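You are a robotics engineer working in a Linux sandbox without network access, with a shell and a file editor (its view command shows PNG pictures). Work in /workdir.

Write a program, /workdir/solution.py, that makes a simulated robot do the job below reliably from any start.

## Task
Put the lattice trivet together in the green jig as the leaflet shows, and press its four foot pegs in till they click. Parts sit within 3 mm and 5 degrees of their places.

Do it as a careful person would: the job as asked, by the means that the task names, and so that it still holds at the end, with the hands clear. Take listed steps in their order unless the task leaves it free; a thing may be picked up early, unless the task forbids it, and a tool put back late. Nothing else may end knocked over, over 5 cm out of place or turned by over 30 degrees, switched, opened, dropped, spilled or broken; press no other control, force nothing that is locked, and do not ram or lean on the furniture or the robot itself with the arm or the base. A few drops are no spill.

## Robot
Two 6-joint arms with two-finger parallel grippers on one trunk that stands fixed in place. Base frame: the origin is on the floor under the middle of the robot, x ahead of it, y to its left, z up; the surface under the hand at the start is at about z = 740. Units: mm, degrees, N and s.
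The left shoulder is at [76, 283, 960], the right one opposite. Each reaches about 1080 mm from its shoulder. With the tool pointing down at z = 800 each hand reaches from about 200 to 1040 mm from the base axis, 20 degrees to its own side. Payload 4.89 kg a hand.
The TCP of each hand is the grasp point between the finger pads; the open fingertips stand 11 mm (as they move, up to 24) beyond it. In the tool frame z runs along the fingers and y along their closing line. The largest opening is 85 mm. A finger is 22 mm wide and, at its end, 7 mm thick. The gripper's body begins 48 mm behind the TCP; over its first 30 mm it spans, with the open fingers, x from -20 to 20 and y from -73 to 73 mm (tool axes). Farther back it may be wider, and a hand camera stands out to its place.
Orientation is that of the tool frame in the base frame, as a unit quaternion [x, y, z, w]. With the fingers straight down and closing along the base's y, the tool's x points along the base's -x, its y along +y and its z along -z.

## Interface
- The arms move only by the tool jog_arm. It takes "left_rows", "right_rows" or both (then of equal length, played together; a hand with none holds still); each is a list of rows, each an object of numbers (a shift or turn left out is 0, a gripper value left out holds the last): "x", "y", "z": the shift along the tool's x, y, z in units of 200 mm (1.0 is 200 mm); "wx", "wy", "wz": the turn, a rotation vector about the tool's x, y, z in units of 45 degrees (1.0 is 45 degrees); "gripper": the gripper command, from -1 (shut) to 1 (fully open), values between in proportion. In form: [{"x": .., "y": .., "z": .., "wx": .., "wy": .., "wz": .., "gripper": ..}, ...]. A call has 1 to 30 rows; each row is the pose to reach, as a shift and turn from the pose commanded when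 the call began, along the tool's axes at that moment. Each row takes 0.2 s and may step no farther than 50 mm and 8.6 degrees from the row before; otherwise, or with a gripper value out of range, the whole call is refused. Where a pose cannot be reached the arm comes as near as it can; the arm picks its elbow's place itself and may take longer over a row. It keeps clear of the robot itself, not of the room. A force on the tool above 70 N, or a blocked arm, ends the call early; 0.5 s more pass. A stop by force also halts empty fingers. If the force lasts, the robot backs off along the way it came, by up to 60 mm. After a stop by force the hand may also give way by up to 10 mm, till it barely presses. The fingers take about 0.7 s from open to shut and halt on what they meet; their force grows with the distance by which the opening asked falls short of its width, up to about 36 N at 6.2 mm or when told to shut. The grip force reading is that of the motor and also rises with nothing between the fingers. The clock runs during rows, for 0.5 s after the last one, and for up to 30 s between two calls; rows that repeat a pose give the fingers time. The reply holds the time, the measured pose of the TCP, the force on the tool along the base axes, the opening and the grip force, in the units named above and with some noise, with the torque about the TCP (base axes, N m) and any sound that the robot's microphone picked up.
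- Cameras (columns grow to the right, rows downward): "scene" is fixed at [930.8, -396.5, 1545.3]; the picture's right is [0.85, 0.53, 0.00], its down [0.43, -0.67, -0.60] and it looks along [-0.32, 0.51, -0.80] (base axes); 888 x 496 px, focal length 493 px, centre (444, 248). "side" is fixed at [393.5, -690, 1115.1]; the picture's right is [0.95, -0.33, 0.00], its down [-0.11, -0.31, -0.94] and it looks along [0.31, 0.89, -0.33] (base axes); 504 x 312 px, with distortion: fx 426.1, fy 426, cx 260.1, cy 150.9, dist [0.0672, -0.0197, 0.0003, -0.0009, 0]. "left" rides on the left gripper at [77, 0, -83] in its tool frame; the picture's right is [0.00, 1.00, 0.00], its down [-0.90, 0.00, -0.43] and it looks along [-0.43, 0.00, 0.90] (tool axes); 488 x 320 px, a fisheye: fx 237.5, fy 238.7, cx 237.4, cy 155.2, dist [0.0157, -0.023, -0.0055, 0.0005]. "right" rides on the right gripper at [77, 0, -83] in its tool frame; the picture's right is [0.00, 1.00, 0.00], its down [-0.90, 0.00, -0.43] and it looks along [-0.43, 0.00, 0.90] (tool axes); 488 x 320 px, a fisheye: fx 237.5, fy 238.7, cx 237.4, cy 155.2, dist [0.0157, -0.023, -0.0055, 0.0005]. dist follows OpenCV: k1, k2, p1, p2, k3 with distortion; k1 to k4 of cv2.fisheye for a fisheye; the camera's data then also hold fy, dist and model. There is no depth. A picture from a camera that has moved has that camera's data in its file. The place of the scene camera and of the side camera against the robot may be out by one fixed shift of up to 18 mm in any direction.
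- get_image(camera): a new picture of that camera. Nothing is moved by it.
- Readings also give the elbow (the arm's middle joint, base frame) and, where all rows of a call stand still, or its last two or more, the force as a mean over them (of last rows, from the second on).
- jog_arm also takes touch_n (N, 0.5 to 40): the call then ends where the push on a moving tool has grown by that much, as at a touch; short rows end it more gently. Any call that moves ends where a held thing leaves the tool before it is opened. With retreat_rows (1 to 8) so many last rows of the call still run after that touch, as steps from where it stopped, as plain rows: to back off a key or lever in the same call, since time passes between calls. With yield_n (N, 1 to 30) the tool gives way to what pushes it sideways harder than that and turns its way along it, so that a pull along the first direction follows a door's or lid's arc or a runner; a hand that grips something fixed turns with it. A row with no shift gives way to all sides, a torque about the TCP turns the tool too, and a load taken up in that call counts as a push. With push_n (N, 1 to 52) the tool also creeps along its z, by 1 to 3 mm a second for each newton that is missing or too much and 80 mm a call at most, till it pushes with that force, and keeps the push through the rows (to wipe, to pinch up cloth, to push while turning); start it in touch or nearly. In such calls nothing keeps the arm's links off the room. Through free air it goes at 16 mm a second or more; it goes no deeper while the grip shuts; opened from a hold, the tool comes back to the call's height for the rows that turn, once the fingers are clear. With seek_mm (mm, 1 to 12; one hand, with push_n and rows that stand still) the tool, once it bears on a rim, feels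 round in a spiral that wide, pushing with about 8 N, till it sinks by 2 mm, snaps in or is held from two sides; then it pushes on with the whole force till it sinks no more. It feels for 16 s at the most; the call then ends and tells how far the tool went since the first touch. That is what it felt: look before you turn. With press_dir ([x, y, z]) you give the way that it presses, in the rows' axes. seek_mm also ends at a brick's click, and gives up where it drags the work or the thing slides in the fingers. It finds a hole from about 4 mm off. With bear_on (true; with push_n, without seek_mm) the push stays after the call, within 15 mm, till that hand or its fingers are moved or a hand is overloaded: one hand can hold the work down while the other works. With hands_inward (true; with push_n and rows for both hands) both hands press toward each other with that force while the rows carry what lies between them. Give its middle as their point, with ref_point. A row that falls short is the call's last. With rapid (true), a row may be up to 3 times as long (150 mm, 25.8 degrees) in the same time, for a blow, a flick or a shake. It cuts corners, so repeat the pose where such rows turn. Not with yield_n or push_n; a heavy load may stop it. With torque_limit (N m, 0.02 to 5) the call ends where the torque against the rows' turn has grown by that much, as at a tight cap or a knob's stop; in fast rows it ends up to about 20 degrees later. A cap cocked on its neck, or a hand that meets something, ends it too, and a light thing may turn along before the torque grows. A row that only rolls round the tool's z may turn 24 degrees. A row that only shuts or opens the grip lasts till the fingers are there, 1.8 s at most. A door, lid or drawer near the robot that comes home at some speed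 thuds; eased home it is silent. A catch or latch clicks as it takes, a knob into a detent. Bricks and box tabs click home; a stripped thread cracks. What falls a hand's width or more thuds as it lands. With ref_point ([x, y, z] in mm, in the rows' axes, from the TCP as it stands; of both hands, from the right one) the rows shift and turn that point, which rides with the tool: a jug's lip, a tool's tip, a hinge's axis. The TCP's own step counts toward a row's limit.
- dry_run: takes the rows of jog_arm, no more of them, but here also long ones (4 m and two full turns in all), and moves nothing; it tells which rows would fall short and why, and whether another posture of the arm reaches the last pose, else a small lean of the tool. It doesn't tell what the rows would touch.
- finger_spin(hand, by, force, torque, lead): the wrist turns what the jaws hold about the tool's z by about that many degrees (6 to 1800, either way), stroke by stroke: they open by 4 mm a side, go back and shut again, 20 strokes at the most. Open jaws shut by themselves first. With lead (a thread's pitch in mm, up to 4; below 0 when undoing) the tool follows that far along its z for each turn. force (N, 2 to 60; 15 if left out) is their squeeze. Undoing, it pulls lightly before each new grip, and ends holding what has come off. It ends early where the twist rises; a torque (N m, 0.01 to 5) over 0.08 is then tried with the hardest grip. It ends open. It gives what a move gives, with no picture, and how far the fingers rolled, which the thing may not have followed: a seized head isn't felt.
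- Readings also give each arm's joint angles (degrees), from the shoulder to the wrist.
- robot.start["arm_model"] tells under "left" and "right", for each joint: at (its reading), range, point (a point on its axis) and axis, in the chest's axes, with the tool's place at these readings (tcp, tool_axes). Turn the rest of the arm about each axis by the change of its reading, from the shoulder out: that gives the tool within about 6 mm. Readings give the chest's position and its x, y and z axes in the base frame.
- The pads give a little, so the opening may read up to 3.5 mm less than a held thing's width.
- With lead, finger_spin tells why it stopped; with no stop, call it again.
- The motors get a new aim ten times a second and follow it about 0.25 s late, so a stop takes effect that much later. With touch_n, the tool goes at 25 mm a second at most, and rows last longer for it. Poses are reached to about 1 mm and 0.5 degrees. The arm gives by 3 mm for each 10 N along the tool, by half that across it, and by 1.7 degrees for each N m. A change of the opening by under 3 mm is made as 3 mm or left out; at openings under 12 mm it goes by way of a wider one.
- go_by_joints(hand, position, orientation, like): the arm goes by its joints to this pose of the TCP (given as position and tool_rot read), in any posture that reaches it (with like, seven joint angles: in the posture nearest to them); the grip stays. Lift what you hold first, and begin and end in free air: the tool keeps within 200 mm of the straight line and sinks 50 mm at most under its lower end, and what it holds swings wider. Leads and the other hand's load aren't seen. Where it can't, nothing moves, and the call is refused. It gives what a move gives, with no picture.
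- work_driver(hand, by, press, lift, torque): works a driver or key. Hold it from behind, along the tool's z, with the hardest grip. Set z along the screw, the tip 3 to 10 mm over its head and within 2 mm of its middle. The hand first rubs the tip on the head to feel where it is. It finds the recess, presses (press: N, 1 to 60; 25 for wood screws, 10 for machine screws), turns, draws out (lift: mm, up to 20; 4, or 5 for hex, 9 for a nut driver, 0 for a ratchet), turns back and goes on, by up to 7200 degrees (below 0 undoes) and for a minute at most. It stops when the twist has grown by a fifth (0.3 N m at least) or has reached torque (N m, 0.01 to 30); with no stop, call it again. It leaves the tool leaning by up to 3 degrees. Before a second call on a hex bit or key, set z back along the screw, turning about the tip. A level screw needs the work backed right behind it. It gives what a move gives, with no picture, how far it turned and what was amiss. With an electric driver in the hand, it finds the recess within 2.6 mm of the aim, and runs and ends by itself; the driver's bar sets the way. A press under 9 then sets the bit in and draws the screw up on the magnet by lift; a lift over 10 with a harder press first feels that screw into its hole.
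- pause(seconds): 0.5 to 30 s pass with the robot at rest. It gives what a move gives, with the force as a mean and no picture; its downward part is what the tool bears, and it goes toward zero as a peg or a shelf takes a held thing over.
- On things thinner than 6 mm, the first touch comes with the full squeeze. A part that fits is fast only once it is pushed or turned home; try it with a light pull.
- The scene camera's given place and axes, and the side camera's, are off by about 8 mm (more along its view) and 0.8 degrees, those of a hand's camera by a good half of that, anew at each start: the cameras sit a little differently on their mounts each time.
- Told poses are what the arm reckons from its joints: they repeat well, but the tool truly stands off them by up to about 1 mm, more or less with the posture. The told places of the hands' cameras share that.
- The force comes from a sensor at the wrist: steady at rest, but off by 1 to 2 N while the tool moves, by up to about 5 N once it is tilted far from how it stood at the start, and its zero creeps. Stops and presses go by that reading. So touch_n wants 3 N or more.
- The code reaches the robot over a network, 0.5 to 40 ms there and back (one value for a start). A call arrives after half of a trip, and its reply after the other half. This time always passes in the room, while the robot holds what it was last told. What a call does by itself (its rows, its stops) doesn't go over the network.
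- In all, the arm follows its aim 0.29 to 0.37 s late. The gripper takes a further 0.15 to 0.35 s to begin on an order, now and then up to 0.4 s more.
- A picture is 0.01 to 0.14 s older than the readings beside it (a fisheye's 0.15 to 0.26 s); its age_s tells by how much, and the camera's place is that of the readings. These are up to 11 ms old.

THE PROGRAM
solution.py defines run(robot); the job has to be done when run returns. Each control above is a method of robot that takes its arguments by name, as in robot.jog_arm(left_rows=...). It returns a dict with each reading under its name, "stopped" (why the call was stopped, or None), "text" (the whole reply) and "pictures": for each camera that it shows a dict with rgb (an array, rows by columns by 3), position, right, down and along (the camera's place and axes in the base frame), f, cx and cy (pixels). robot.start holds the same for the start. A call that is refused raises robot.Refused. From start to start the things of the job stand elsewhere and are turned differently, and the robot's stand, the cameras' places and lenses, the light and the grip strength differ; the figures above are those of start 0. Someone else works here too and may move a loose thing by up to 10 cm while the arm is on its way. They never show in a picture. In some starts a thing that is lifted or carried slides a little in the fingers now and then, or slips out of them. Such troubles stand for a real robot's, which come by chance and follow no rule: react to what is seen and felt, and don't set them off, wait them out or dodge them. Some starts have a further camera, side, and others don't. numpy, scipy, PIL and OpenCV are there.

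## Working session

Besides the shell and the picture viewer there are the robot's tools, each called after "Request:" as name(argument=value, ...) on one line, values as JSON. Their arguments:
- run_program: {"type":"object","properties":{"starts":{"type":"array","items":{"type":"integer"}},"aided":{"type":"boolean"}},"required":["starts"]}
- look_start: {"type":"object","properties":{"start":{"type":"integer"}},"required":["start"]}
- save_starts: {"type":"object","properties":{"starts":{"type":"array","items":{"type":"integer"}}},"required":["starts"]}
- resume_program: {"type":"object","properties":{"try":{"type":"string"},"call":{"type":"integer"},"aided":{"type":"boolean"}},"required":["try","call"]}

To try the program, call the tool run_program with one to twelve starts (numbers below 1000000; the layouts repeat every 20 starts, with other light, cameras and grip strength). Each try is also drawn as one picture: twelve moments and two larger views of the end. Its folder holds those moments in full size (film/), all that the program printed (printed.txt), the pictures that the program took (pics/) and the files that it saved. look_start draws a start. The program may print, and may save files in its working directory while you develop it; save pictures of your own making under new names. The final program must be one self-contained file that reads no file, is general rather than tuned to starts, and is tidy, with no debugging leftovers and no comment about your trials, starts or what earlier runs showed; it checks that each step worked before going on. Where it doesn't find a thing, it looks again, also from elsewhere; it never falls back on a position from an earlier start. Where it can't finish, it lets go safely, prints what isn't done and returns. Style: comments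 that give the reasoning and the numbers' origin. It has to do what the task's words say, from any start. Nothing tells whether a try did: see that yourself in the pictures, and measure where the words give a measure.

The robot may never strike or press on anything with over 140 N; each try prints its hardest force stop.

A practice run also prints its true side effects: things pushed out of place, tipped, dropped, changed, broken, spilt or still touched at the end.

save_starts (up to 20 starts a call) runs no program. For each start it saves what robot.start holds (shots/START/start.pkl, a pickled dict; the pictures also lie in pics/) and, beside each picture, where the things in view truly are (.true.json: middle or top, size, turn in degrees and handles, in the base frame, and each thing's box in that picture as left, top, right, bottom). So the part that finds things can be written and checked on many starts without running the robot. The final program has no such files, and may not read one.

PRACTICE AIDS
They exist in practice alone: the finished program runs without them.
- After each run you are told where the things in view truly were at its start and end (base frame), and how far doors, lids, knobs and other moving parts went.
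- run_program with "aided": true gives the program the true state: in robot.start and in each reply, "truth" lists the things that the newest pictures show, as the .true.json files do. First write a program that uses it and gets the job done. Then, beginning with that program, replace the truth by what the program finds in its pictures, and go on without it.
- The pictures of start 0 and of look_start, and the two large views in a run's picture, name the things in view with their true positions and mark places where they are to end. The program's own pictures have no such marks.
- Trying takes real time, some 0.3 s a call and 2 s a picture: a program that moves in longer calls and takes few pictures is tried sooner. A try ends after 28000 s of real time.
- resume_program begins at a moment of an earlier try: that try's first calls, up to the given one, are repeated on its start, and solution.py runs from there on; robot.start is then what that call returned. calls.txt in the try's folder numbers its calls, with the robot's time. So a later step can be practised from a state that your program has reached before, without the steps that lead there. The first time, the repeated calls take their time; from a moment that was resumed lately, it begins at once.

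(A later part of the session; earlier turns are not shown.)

View /tmp/a.png

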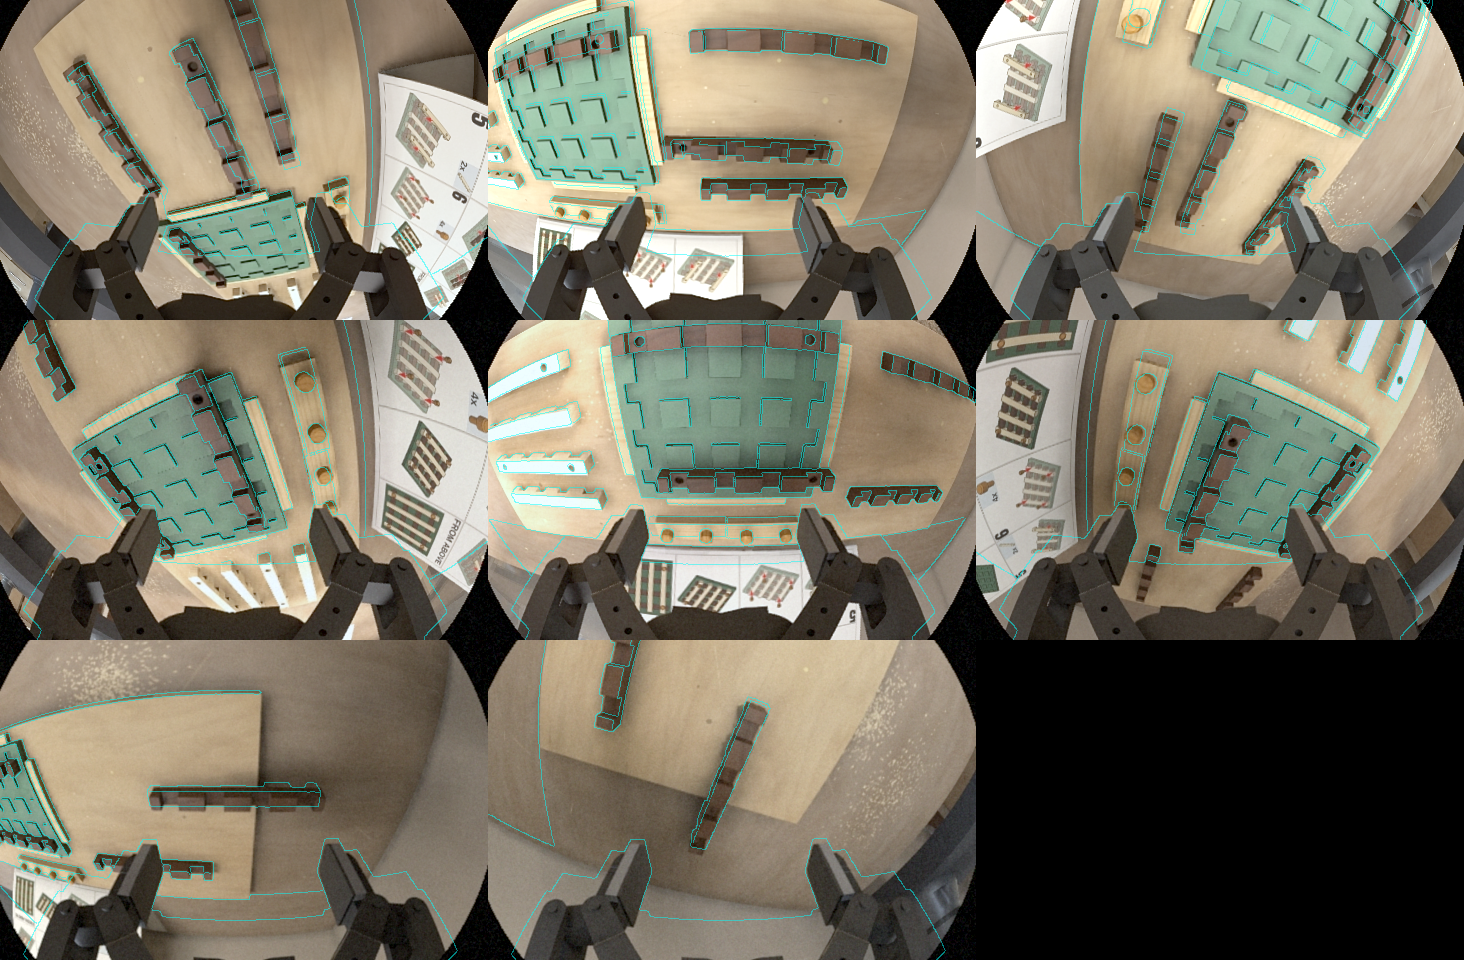

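```bash
cd /workdir; ls; wc -l src/*; cat src/a_model.py src/b_vision.py
```

```text
__pycache__
dev
pics
runs
shots
solution.py
src
start0
  275 src/a_model.py
  357 src/b_vision.py
  210 src/c_arm.py
  243 src/d_plan.py
  653 src/e_job.py
 1738 total
"""Put the lattice trivet together in its jig and press the four foot pegs in.

The leaflet's order: drilled walnut slats into the outer grooves, notches up;
plain walnut slats into the inner ones; plain maple slats across the inner
notches, notches down; drilled maple slats across the outer ones; a peg into
each corner.

The parts fit with about 0.5 mm to spare on a side, less than the arms and the
cameras are true to. So the program keeps a model of the kit, draws it as a
hand camera should see it, and shifts each part until its edges lie on those in
the picture. A held part and its place are measured in the same picture, where
the camera's error cancels. Touch then tells whether the part went in.

Units are mm, degrees and N.
"""
import copy
import functools
import itertools

import cv2
import numpy as np
from scipy.optimize import least_squares
from scipy.spatial.transform import Rotation


# ------------------------------------------------------------------ geometry

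def turn(x=0.0, y=0.0, z=0.0):
    """The matrix of a rotation vector."""
    return cv2.Rodrigues(np.radians([x, y, z]))[0]


def turn_of(matrix):
    """The rotation vector of a matrix."""
    return Rotation.from_matrix(matrix).as_rotvec(degrees=True)


def wrap(angle, period=360):
    return (angle + period / 2) % period - period / 2


class Pose:
    """A frame: a @ b chains two, and calling one maps points out of it."""

    def __init__(self, p=(0, 0, 0), R=np.eye(3)):
        self.p, self.R = np.array(p, float), np.array(R, float)

    def __matmul__(self, other):
        return Pose(self(other.p), self.R @ other.R)

    def __call__(self, points):
        return np.asarray(points, float) @ self.R.T + self.p

    def inv(self):
        return Pose(-self.R.T @ self.p, self.R.T)

    def vector(self):
        return np.r_[self.p, turn_of(self.R)]

    def nudged(self, vector):
        """Shifted and turned along its own axes."""
        return self @ Pose(vector[:3], turn(*vector[3:]))

    def turned(self, x=0.0, y=0.0, z=0.0):
        return self @ Pose(R=turn(x, y, z))

    def raised(self, dz):
        return Pose(self.p + (0, 0, dz), self.R)

    def backed(self, far):
        """A tool's pose, drawn back along its fingers."""
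        return self @ Pose((0, 0, -far))

    def yaw(self):
        return np.degrees(np.arctan2(self.R[1, 0], self.R[0, 0]))

    def levelled(self, z):
        """Upright, with the same heading, at height z."""
        return Pose((*self.p[:2], z), turn(z=self.yaw()))


DOWN = np.diag([-1.0, 1.0, -1.0])       # fingers down, camera toward the robot


def attitude(yaw=0.0, lean=0.0, roll=0.0):
    """A tool's orientation. A lean above 0 lowers the camera's side."""
    return turn(z=yaw) @ turn(roll, -lean) @ DOWN


def angles_of(R):
    """The yaw, lean and roll that `attitude` takes to give R."""
    q = Rotation.from_matrix(R @ DOWN).as_quat()
    yaw = wrap(2 * np.degrees(np.arctan2(q[2], q[3])))
    tilt = turn_of(turn(z=-yaw) @ R @ DOWN)
    return np.array([yaw, -tilt[1], tilt[0]])


def between(a, b, shares):
    """Tool poses from a to b. The yaw never passes 180, where the wrist ends."""
    first, last = angles_of(a.R), angles_of(b.R)
    return [Pose(a.p + t * (b.p - a.p), attitude(*(first + t * (last - first))))
            for t in shares]


def grid(*axes):
    return np.array(list(itertools.product(*axes)), float)


# ------------------------------------------------------------------- the kit
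# Sizes are those of the kit's parts, measured in close pictures of them.

PITCH = 46.0                                    # from one groove or notch to the next
LINES = PITCH * np.array([-1.5, -0.5, 0.5, 1.5])
LENGTH, WIDTH, HEIGHT = 180.0, 18.0, 20.0       # a slat
NOTCH, HOLE = 19.2, 4.5                         # notch's width, hole's radius
JIG, JIG_HEIGHT = 197.6, 13.0
GROOVE_LENGTH, GROOVE_WIDTH, GROOVE_DEPTH = 181.0, 18.9, 4.7
HEAD, HEAD_HEIGHT = 7.8, 12.0                   # a peg's head: radius, height
STEM, STEM_LENGTH = 4.0, 17.0
BOARD_X, BOARD_Y = (-118, 202), (-390, 390)     # the kit's board, from the jig
BOARD_HEIGHT, RACK_HEIGHT = 19.0, 14.0
LEAFLET = 220.0                                 # its foot stands just beyond this x
RACKED = 23.0                                   # a racked peg's head over the board
TABLE = 740.0                                   # roughly; the task gives it

# Places in the jig's frame, whose origin is the middle of its top. A slat's
# origin is its middle, with x along it; a peg's is the middle of its head.
SLAT_Z = HEIGHT / 2 - GROOVE_DEPTH
PEG_Z = SLAT_Z + HEIGHT / 2 + HEAD_HEIGHT / 2
STEPS = (
    [('walnut', abs(x) > PITCH, Pose((x, 0, SLAT_Z), turn(z=90))) for x in LINES[[0, 3, 1, 2]]]
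    + [('maple', abs(y) > PITCH, Pose((0, y, SLAT_Z))) for y in LINES[[2, 1, 3, 0]]]
    + [('peg', False, Pose((x, y, PEG_Z))) for y in LINES[[0, 3]] for x in LINES[[3, 0]]])

# How far above its seat each kind of part first meets the rim of its place,
# and from how far above it the place surely guides it.
ENTRY = {'walnut': GROOVE_DEPTH, 'maple': HEIGHT, 'peg': STEM_LENGTH}
GUIDED = {'walnut': 3, 'maple': 5, 'peg': 11}

# The colour of a top face, and how bright a side face is beside it. A slat's sides are lit
# by the board, which makes them redder.
COLOURS = {'board': ((165, 138, 102), 0.6), 'jig': ((80, 122, 96), 0.3),
           'walnut': ((72, 48, 42), (0.5, 0.44, 0.37)), 'maple': ((235, 227, 198), (0.53, 0.47, 0.41)),
           'peg': ((130, 84, 38), 1.0), 'rack': ((195, 168, 120), 0.55),
           'batten': ((195, 168, 120), 0.55), 'hand': ((25, 25, 25), 1.0),
           'leaflet': ((200, 190, 180), 1.0)}


class Solid:
    """A box, or the upright cylinder in it. One that is only known roughly names its `mask`."""

    def __init__(self, x, y, z, cylinder=False, mask=None, holes=()):
        self.lo, self.hi = np.sort([x, y, z], axis=1).T.astype(float)
        self.cylinder, self.mask, self.holes = cylinder, mask, holes
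        self.corners = grid(x, y, z)
        self.points = grid(*np.linspace(self.lo, self.hi, 4).T)


def both(half):
    return -half, half


def lands(length, cut):
    """What is left of a length between four cuts."""
    edges = np.ravel([LINES - cut / 2, LINES + cut / 2], 'F')
    return np.r_[-length / 2, edges, length / 2].reshape(-1, 2)


@functools.lru_cache(None)
def shape(stuff, drilled):
    if stuff == 'jig':
        whole, top = both(JIG / 2), (-GROOVE_DEPTH, 0)
        solids = [Solid(whole, whole, (-JIG_HEIGHT, -GROOVE_DEPTH))]
        solids += [Solid(x, y, top)
                   for x, y in itertools.product(lands(GROOVE_LENGTH, GROOVE_WIDTH), repeat=2)]
        for side in both(1):
            rim = side * GROOVE_LENGTH / 2, side * JIG / 2
            solids += [Solid(whole, rim, top), Solid(rim, whole, top)]
            # The jig has 1.2 mm of play between four battens, so they say nothing of its place.
            batten, low = (side * 100, side * 112), (-JIG_HEIGHT, -5)
            solids += [Solid(batten, both(70), low, mask='batten'),
                       Solid(both(70), batten, low, mask='batten')]
        return solids
    if stuff == 'board':                        # in the jig's frame
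        table = -JIG_HEIGHT - BOARD_HEIGHT
        # The leaflet is as pale as maple and pictures every part: mask whatever lies that way.
        return [Solid(BOARD_X, BOARD_Y, (table, -JIG_HEIGHT)),
                Solid((LEAFLET, 1000), both(600), (table - 1, table), mask='leaflet')]
    if stuff == 'rack':                         # the piece of it round one peg
        return [Solid(both(12), both(25), (-RACK_HEIGHT, 0))]
    if stuff == 'peg':                          # both its ends are bevelled
        top, tip = HEAD_HEIGHT / 2, -HEAD_HEIGHT / 2 - STEM_LENGTH
        return [Solid(both(r), both(r), z, cylinder=True) for r, z in (
            (HEAD - 1.3, (top - 1, top)), (HEAD - 0.6, (top - 2, top - 1)), (HEAD, (-top, top - 2)),
            (STEM, (tip + 3, -top)), (STEM - 1.5, (tip, tip + 3)))]
    notched = HEIGHT / 2 if stuff == 'walnut' else -HEIGHT / 2
    spine = Solid(both(LENGTH / 2), both(WIDTH / 2), (-notched, 0),
                  holes=LINES[[0, 3]] if drilled else ())
    return [spine] + [Solid(x, both(WIDTH / 2), (0, notched)) for x in lands(LENGTH, NOTCH)]


class Part:
    """A thing of the model. `place` is its pose in the jig, once it is seated."""

    def __init__(self, stuff, pose):
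        self.stuff, self.pose, self.place = stuff, pose, None
        self.drilled, self.holes_seen = False, 0.0      # the verdict, and the evidence for it

    @property
    def solids(self):
        return shape(self.stuff, self.drilled)

    @property
    def name(self):
        return name_of(self.stuff, self.drilled)

    def outline(self):
        """Points round the part, in its own frame, no more than 10 mm apart."""
        if self.stuff != 'peg':
            return grid(np.linspace(*both(LENGTH / 2), 19), both(WIDTH / 2), both(HEIGHT / 2))
        ring = np.array([turn(z=a)[:, 0] for a in range(0, 360, 30)])
        top = HEAD_HEIGHT / 2
        return np.vstack([ring * r + (0, 0, z)
                          for r, z in ((HEAD, top), (HEAD, -top), (STEM, -top - STEM_LENGTH))])


def name_of(stuff, drilled):
    if stuff == 'peg':
        return 'foot peg'
    return f"{'drilled' if drilled else 'plain'} {stuff} slat"


# ------------------------------------------------------------------ the hand

FINGER, FINGER_THICKNESS = 22.0, 7.5


def tip_of(gap):
    """How far the fingertips stand beyond the TCP: they swing back as they open."""
    return float(np.interp(gap, [20, 45, 65, 85], [24, 22.5, 18, 11]))


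class Hand:
    """The gripper as its own camera sees it, with a margin."""

    stuff = 'hand'

    def __init__(self, pose, gap):
        self.pose, tip, half = pose, tip_of(gap), gap / 2
        self.solids = [Solid(both(30), both(45), (-90, -48), mask='hand')]
        for x, y, z in ((11, (half, half + 7.5), (tip - 38, tip)),
                        (9, (half + 5, half + 16), (tip - 40, tip - 8)),
                        (14, (half + 1, half + 30), (tip - 55, tip - 33)),
                        (20, (half * 0.6, half + 20), (-70, tip - 50)),
                        (14, (half + 15, half * 0.4 + 58), (-70, tip - 45))):
            self.solids += [Solid(both(x), side * np.array(y), z, mask='hand') for side in both(1)]


@functools.lru_cache(None)
def hand_points(gap):
    """Where the hand would touch something first, in the tool's frame."""
    tip, half = tip_of(gap), gap / 2
    across = np.linspace(*both(FINGER / 2), 5)
    pads = half, half + FINGER_THICKNESS
    one_side = np.vstack([
        grid(across, pads, (tip, tip - 10, tip - 20)),
        grid(across, [half + 15], [tip - 25]),                      # finger's back
        grid((-14, 0, 14), [half + 30], [tip - 42]),                # its joint
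        grid((-20, 0, 20), [half * 0.3 + 60], (-60, -80)),          # the knuckle
        grid((-38, 0, 38), (0, 38), (-95, -150)),                   # the body
        grid((-58,), (0, 20), (-83,)),                              # the box on its back
        [(x, y, z) for x, z in ((77, -79), (99, -90)) for y in (0, 14)]])       # the camera
    return np.vstack([one_side, one_side * (1, -1, 1)])


# -------------------------------------------------------------------- seeing

MASKED, NOBODY = 62, 63         # owners of a drawn pixel that are no part's index


class View:
    """One picture and the camera that took it."""

    ray_tables = {}

    def __init__(self, picture):
        self.rgb = np.asarray(picture['rgb'], np.float32)
        u, _, vt = np.linalg.svd(np.array([picture[k] for k in ('right', 'down', 'along')], float).T)
        self.pose = Pose(picture['position'], u @ vt)
        self.focal = np.array([picture['f'], picture.get('fy', picture['f'])])
        self.centre = np.array([picture['cx'], picture['cy']])
        # The lens, as a table of the picture's radius for each angle off its axis.
        k = np.r_[picture.get('dist', []), np.zeros(5)]
        self.angles = a = np.radians(np.linspace(0, 75, 1500))
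        if picture.get('model') == 'fisheye':
            radii = a * np.polyval(np.r_[k[3::-1], 1], a * a)
        else:
            radii = np.tan(a) * np.polyval([k[4], k[1], k[0], 1], np.tan(a) ** 2)
        self.radii = np.maximum.accumulate(radii)
        # Four jittered rays a pixel, so that drawn edges move by less than a pixel.
        lens = self.rgb.shape, *self.focal, *self.centre, *k
        if lens not in self.ray_tables:
            h, w = self.rgb.shape[:2]
            uv = np.dstack(np.meshgrid(np.arange(2 * w), np.arange(2 * h))) / 2 - 0.25
            uv += np.random.default_rng(0).uniform(-0.25, 0.25, uv.shape)
            self.ray_tables[lens] = self.rays(uv).astype(np.float32)
        self.fine_rays = self.ray_tables[lens]
        self.hand = []

    def project(self, points):
        q = (np.asarray(points, float) - self.pose.p) @ self.pose.R
        r = np.maximum(np.hypot(q[..., 0], q[..., 1]), 1e-9)
        radius = np.interp(np.arctan2(r, q[..., 2]), self.angles, self.radii, right=10)
        return q[..., :2] * (radius / r)[..., None] * self.focal + self.centre

    def rays(self, uv):
        m = (uv - self.centre) / self.focal
        r = np.maximum(np.linalg.norm(m, axis=-1), 1e-9)
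        a = np.interp(r, self.radii, self.angles)
        return np.concatenate([m * (np.sin(a) / r)[..., None], np.cos(a)[..., None]], -1)

    def lit(self):
        """The pixels inside the lens's image circle, which is dark from 57 degrees on."""
        return self.fine_rays[::2, ::2, 2] > np.cos(np.radians(55))

    def window(self, points, margin):
        """The part of the view round these points, or None where they are outside it."""
        uv, size = self.project(points), self.rgb.shape[1::-1]
        u0, v0 = np.clip(uv.min(0) - margin, 0, size).astype(int)
        u1, v1 = np.clip(uv.max(0) + margin, 0, size).astype(int)
        if min(u1 - u0, v1 - v0) < margin:
            return None
        cut = copy.copy(self)
        cut.rgb, cut.centre = self.rgb[v0:v1, u0:u1], self.centre - (u0, v0)
        cut.fine_rays = self.fine_rays[2 * v0:2 * v1, 2 * u0:2 * u1]
        return cut


def sample(image, uv, outside=None):
    uv = uv.astype(np.float32)
    border = cv2.BORDER_REPLICATE if outside is None else cv2.BORDER_CONSTANT
    return cv2.remap(image, uv[..., 0], uv[..., 1], cv2.INTER_LINEAR,
                     borderMode=border, borderValue=[outside or 0] * 3)


def hit(solid, eye, rays):
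    """Where rays enter a solid: how far, whether at all, and through which axis's face."""
    with np.errstate(divide='ignore', invalid='ignore'):
        slabs = [(np.float32(lo - e) / d, np.float32(hi - e) / d)
< truncated lines 365-381 >
...ile(np.float32(COLOURS['board'][0]), (h, w, 1))
    for index, part in enumerate(parts + view.hand):
        camera = part.pose.inv() @ view.pose
        eye = camera.p.astype(np.float32)
        uv = view.project(part.pose([solid.points for solid in part.solids])) * 2
        starts = np.clip(uv.min(1) - 8, 0, (w, h)).astype(int)
        ends = np.clip(uv.max(1) + 8, 0, (w, h)).astype(int)
        for solid, (u0, v0), (u1, v1) in zip(part.solids, starts, ends):
            if u0 >= u1 or v0 >= v1:
                continue
            area = np.s_[v0:v1, u0:u1]
            rays = cv2.split(cv2.transform(view.fine_rays[area], camera.R))
            t, met, axis = hit(solid, eye, rays)
            met &= t < depth[area]
            t, axis = t[met], axis[met]
            tint, side = COLOURS[solid.mask or part.stuff]
            shade = (side + np.subtract(1, side) * part.pose.R[2, :, None] ** 2)[axis]
            for x in solid.holes:
                off = np.hypot(eye[0] + t * rays[0][met] - x, eye[1] + t * rays[1][met])
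                shade[(axis == 2) & (off < HOLE)] = 0.2
            depth[area][met], colour[area][met] = t, shade * tint
            owner[area][met] = MASKED if solid.mask else index
    return cv2.resize(colour, None, fx=0.5, fy=0.5, interpolation=cv2.INTER_AREA), depth, owner


def usable(view, owner, depth=0, distance=0):
    """Pixels in the image circle that are 4 px clear of what is masked, or well in front of it."""
    masked = np.where(owner == MASKED, depth, np.inf)[::2, ::2].astype(np.float32)
    return view.lit() & (cv2.erode(masked, np.ones((9, 9))) > distance + 15)


def points_of(parts):
    return np.vstack([part.pose(solid.points) for part in parts for solid in part.solids])


def match_edges(view, wanted, others, reach):
    """Find the drawn edges of the wanted parts in the picture, within `reach` pixels.

    Gives the number of edge points, and for those found: the point in the room,
    the edge's normal, where it is seen, and which of its sides is the brighter.
    """
    view = view.window(points_of(wanted), reach + 14)
    if view is None:
        return 0, None
    drawn, depth, owner = draw(view, wanted + others)
    drawn = cv2.GaussianBlur(drawn, None, 0.9)              # about the lens's blur
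    # An edge belongs to the nearest thing beside it. Depth and owner go into one number for that.
    nearest = cv2.erode((np.round(depth * 20) * 64 + owner).astype(np.float32), np.ones((5, 5)))
    distance, whose = np.divmod(nearest[::2, ::2].astype(np.int64), 64)
    gx, gy = cv2.Sobel(drawn, -1, 1, 0) / 8, cv2.Sobel(drawn, -1, 0, 1) / 8
    xx, yy, xy = [cv2.blur(g.sum(2), (5, 5)) for g in (gx * gx, gy * gy, gx * gy)]
    power = np.sqrt((gx * gx + gy * gy).sum(2))
    no_corner = np.hypot(xx - yy, 2 * xy) > 0.75 * (xx + yy)
    edge = (power > 6) & no_corner & usable(view, owner, depth, distance / 20) & (whose < len(wanted))
    v, u = np.add(np.nonzero(edge[5:-5, 5:-5]), 5)
    if not len(u):
        return 0, None
    angle = np.arctan2(2 * xy[v, u], xx[v, u] - yy[v, u]) / 2
    uv, normal = np.c_[u, v].astype(float), np.c_[np.cos(angle), np.sin(angle)]
    crest = sample(power, uv[:, None] + normal[:, None] * [[-1], [0], [1]]).argmax(1) == 1
    if not crest.any():
        return 0, None
    u, v, uv, normal = u[crest], v[crest], uv[crest], normal[crest]

    def slopes(image, count):
        """The colour's slope across each edge, in half-pixel steps.

        Shadows can turn a step in brightness round, but hardly one in hue, so that counts more.
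        """
        line = uv[:, None] + normal[:, None] * (np.arange(-count - 1, count + 2) / 2)[:, None]
        along = normal[:, None, ::-1] * (1, -1)
        profile = sum(sample(image, line + step * along) for step in (-1, 0, 1)) / 3
        slope, grey = profile[:, 2:] - profile[:, :-2], profile.mean(1, keepdims=True) + 1
        return slope - 0.7 * grey * (slope * grey).sum(2, keepdims=True) / (grey * grey).sum(2, keepdims=True)

    # Slide the drawn slope, dimmed to the light at that spot, along the one that is seen.
    half, steps = 6, 2 * reach
    light = cv2.GaussianBlur(view.rgb.sum(2), None, 7) / cv2.GaussianBlur(drawn.sum(2), None, 7)
    model = slopes(drawn, half) * light[v, u, None, None].clip(0.15, 2)
    seen = np.lib.stride_tricks.sliding_window_view(slopes(view.rgb, half + steps), 2 * half + 1, 1)
    taper = np.hanning(2 * half + 3)[1:-1, None].astype(np.float32)
    overlap = np.einsum('nscw,nwc->ns', seen, model * taper)
    size = np.sqrt((model * model * taper).sum((1, 2)))[:, None] + 1e-6
    energy = np.einsum('nscw,w->ns', seen * seen, taper[:, 0])
    likeness = overlap / size / np.sqrt(energy + (0.15 * size) ** 2)
    rank = likeness * (overlap / size ** 2).clip(1e-3, 1) ** 0.25       # faint edges count less
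    best, each = rank[:, 1:-1].argmax(1) + 1, np.arange(len(uv))
    before, peak, after = (rank[each, best + step] for step in (-1, 0, 1))
    fine = np.clip((before - after) / np.minimum(2 * (before - 2 * peak + after), -1e-9), -1, 1)
    found = (likeness[each, best] > 0.6) & (peak >= before) & (peak >= after)
    points = view.pose(view.rays(uv) * distance[v, u, None] / 20)
    goal = uv + normal * ((best - steps + fine) / 2)[:, None]
    # A straight edge runs along an axis of its part. A normal that is off that, as beside
    # a crossing edge, would seem to tell where the part lies along it.
    runs = view.project(points[:, None] + wanted[0].pose.R.T) - uv[:, None]
    runs /= np.linalg.norm(runs, axis=2, keepdims=True) + 1e-9
    askew = np.einsum('nak,nk->na', runs, normal)
    axis = each, np.abs(askew).argmin(1)
    normal = normal - (askew[axis] * (np.abs(askew[axis]) < 0.3))[:, None] * runs[axis]
    brighter = np.tanh(model[:, half].sum(1) / 10)
    return len(uv), (view, points[found], normal[found], goal[found], brighter[found])


def fit(views, scene, part, sigma, reaches, riders=(), axes=None):
    """Move a part, and those riding on it, until their edges lie on the pictures'.

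    `sigma` says how far it may be off now: three shifts and three turns along its
    own axes, or along `axes`. Gives the share of the edge points that end within 0.8 px.
    """
    wanted = [part, *riders]
    others = [other for other in scene if other not in wanted]
    start = part.pose if axes is None else Pose(part.pose.p, axes)
    seats = [start.inv() @ each.pose for each in wanted]
    # The seventh unknown is how far bright bleeds into dark, in pixels.
    sigma, x = np.r_[np.maximum(sigma, 1e-3), 0.3], np.zeros(7)
    for reach in reaches:
        counts, matches = zip(*[match_edges(view, wanted, others, reach) for view in views])
        edges = [(view, start.nudged(x[:6]).inv()(points), *rest)
                 for view, points, *rest in filter(None, matches)]
        if sum(len(edge[1]) for edge in edges) < 8:
            return 0.0

        def misses(x):
            pose = start.nudged(x[:6])
            return np.concatenate([((view.project(pose(points)) - goal) * normal).sum(1) - x[6] * brighter
                                   for view, points, normal, goal, brighter in edges])

        for scale in reach / np.array([2, 4, 6, 6]):        # ever stricter with strays
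            miss = misses(x)
            slope = np.array([(misses(x + step) - miss) / 0.01 for step in np.eye(7) * 0.01])
            weight = 1 / (1 + (miss / scale) ** 2) / 1.5 ** 2       # 1.5 px: neighbours err alike
            x -= np.linalg.solve(slope * weight @ slope.T + np.diag(sigma ** -2),
                                 slope @ (weight * miss) + x / sigma ** 2)
        for each, seat in zip(wanted, seats):
            each.pose = start.nudged(x[:6]) @ seat
    return float((np.abs(misses(x)) < 0.8).sum() / sum(counts))


def looks_like(rgb, stuff, off_board):
    """From -1 (surely not) to 1, for each pixel.

    Colours are compared with the board's, as logarithms of ratios, which shadows
    change little. Each limit lies midway between the kit's materials and is
    divided by their spread. Maple in shade is like the table, so that counts only on the board.
    """
    log = np.log(cv2.GaussianBlur(rgb, None, 0.8) + 1) - np.log(np.float32(COLOURS['board'][0]))
    light = log[..., 1]
    red, blue = log[..., 0] - light, log[..., 2] - light
    tests = {'jig': ((-0.25 - red) / 0.08, (0.33 - blue) / 0.08, (light + 1.8) / 0.3),
             'walnut': ((red + 0.4 * blue - 0.06) / 0.04, (-0.4 - light) / 0.2),
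             'maple': ((blue - red - np.where(off_board, 0.19, 0.1)) / 0.05, (red + 0.36) / 0.05,
                       (light - np.where(off_board, 0, -0.55)) / 0.15),
             'peg': ((0.25 * light - blue - 0.12) / 0.1, (red + 0.06 * light - 0.11) / 0.04)}[stuff]
    return np.clip(np.min(tests, axis=0), -1, 1)


def unexplained(view, scene, stuff):
    """Like `looks_like`, but 0 where the view is blocked or the model has that stuff."""
    _, _, owner = draw(view, scene)
    theirs = np.isin(owner[::2, ::2], [i for i, part in enumerate(scene) if part.stuff == stuff])
    known = cv2.dilate(theirs.astype(np.uint8), np.ones((5, 5))) > 0
    off_board = cv2.dilate(np.uint8(owner[::2, ::2] == NOBODY), np.ones((5, 5)))
    seen = looks_like(view.rgb, stuff, off_board)
    return np.where(known, np.minimum(seen, 0), seen) * usable(view, owner)


def spots(views, scene, stuff, levels, middle, half, floor=None):
    """Where the views show something of that stuff and size which the model lacks.

    The views are laid onto level planes, where they agree only at the thing's own
    height, and searched with its footprint. Things look larger on lower planes, so
    with a `floor` those too low to lie on it are left out. Gives the scores (1 is a perfect
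    match) and poses of its top face, best first.
    """
    size, rim, yaws, cell = {'jig': ((JIG, JIG), 20, range(-45, 45, 3), 4.0),
                             'peg': ((12, 12), 10, (0,), 2.0)}.get(
        stuff, ((LENGTH, WIDTH), 10, range(-90, 90, 3), 2.0))
    x, y = np.meshgrid(*[np.arange(m - h, m + h, cell) for m, h in zip(middle, half)])
    maps = [unexplained(view, scene, stuff).astype(np.float32) for view in views]
    span = np.ceil((np.hypot(*size) / 2 + rim) / cell)
    near = np.dstack(np.meshgrid(*[np.arange(-span, span + 1) * cell] * 2))
    best, where = np.full(x.shape, -1.0), np.zeros((*x.shape, 2))
    for z in levels:
        plane = np.dstack([x, y, np.full_like(x, z)])
        laid = [sample(m, view.project(plane), outside=0) for m, view in zip(maps, views)]
        possible = floor is None or floor(plane) < z - 0.7 * size[1]
        plan = np.sum(laid, axis=0) / np.maximum(np.count_nonzero(laid, axis=0), 1)
        for yaw in yaws:
            beyond = (np.abs(near @ turn(z=yaw)[:2, :2]) - np.divide(size, 2)).max(2)
            inside, round_it = beyond <= 0, (beyond > 3) & (beyond <= 3 + rim)
            kernel = (2 * inside / inside.sum() - round_it / round_it.sum()) / 3
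            score = cv2.filter2D(plan.astype(np.float32), -1, kernel, borderType=cv2.BORDER_CONSTANT)
            better = (score > best) & possible
            best[better], where[better] = score[better], (z, yaw)
    found = []
    while len(found) < 8 and best.max() > 0.1:
        at = np.unravel_index(best.argmax(), best.shape)
        pose = Pose((x[at], y[at], where[at][0]), turn(z=where[at][1]))
        found.append((best[at], pose))
        local = pose.inv()(np.dstack([x, y, np.zeros_like(x)]))[..., :2]
        best[(np.abs(local) < np.add(size, (0, 4)) * 0.75 + 6).all(2)] = -1
    return found


def agreement(views, scene, part):
    """How much better the pictures are explained with the part in the model than without it.

    Gives that and the part's drawn area, in square mm a view. The first is about half
    the second where the part is there, and as far below 0 where it isn't.
    """
    others = [other for other in scene if other is not part]
    total = area = 0.0
    for view in views:
        view = view.window(points_of([part]), 14)
        if view is None:
            continue
        drawn, depth, owner = draw(view, [part] + others)
        if not np.any(owner == 0):
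            continue
        weight = (usable(view, owner) * np.median(depth[owner == 0]) ** 2 / view.focal.prod()).astype(np.float32)
        seen = np.log(cv2.GaussianBlur(view.rgb, None, 0.7) + 8)
        for sign, model in ((-1, drawn), (1, draw(view, others)[0])):
            miss = seen - np.log(cv2.GaussianBlur(model, None, 1.1) + 8)
            light = miss.mean(2)
            # Shadows change the light widely and the hue a little; no pixel counts more than once.
            shadow = cv2.blur(light * weight, (61, 61)) / (cv2.blur(weight, (61, 61)) + 1e-6)
            error = ((light - shadow) / 0.5) ** 2 + (((miss - light[..., None]) / 0.2) ** 2).sum(2)
            total += sign * (weight * error / (1 + error)).sum()
        area += weight[owner[::2, ::2] == 0].sum()
    return total / len(views), area / len(views)


def hole_contrast(views, scene, slat):
    """How much darker the slat is where its holes would be than round them, as a logarithm.

    None where no view shows those spots.
    """
    others = [other for other in scene if other is not slat]
    face = 0 if slat.stuff == 'walnut' else HEIGHT / 2      # a walnut's holes are in its notches
    ring = np.array([turn(z=a)[:, 0] for a in range(0, 360, 15)])
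    discs = np.array([np.vstack([ring * r for r in radii]) for radii in ((1.5, 3), (6.2, 7.5))])
    contrasts, weights = [], []
    for view, x in itertools.product(views, LINES[[0, 3]]):
        points = slat.pose(discs + (x, 0, face))
        cut = view.window(points.reshape(-1, 3), 8)
        if cut is None:
            continue
        _, depth, owner = draw(cut, [slat] + others)
        uv, distance = cut.project(points), np.linalg.norm(points - cut.pose.p, axis=2)
        clear = (sample(usable(cut, owner).astype(np.float32), uv, outside=0) > 0.9) & (
            np.abs(sample(depth, uv * 2 + 0.5) - distance) < 2)
        if clear.mean(1).min() > 0.5:
            inner, outer = (np.log(row[ok] + 2).mean() for row, ok in zip(sample(cut.rgb.mean(2), uv), clear))
            contrasts.append(outer - inner)
            weights.append(distance.mean() ** -4)           # near views resolve it much better
    return float(np.average(contrasts, weights=weights)) if contrasts else None


def fit_best(views, scene, part, guesses, sigma, reaches, axes=None):
    """Fit a part from each guess (a weight and a pose), keep the best, and give its support."""
    results = []
    for weight, part.pose in guesses:
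        support = fit(views, scene, part, sigma, reaches, axes=axes)
        gain = max(agreement(views, scene, part)[0], 1) if len(guesses) > 1 else 1
        results.append((weight * support * gain, support, part.pose))
    _, support, part.pose = max(results, key=lambda result: result[0])
    return support
```

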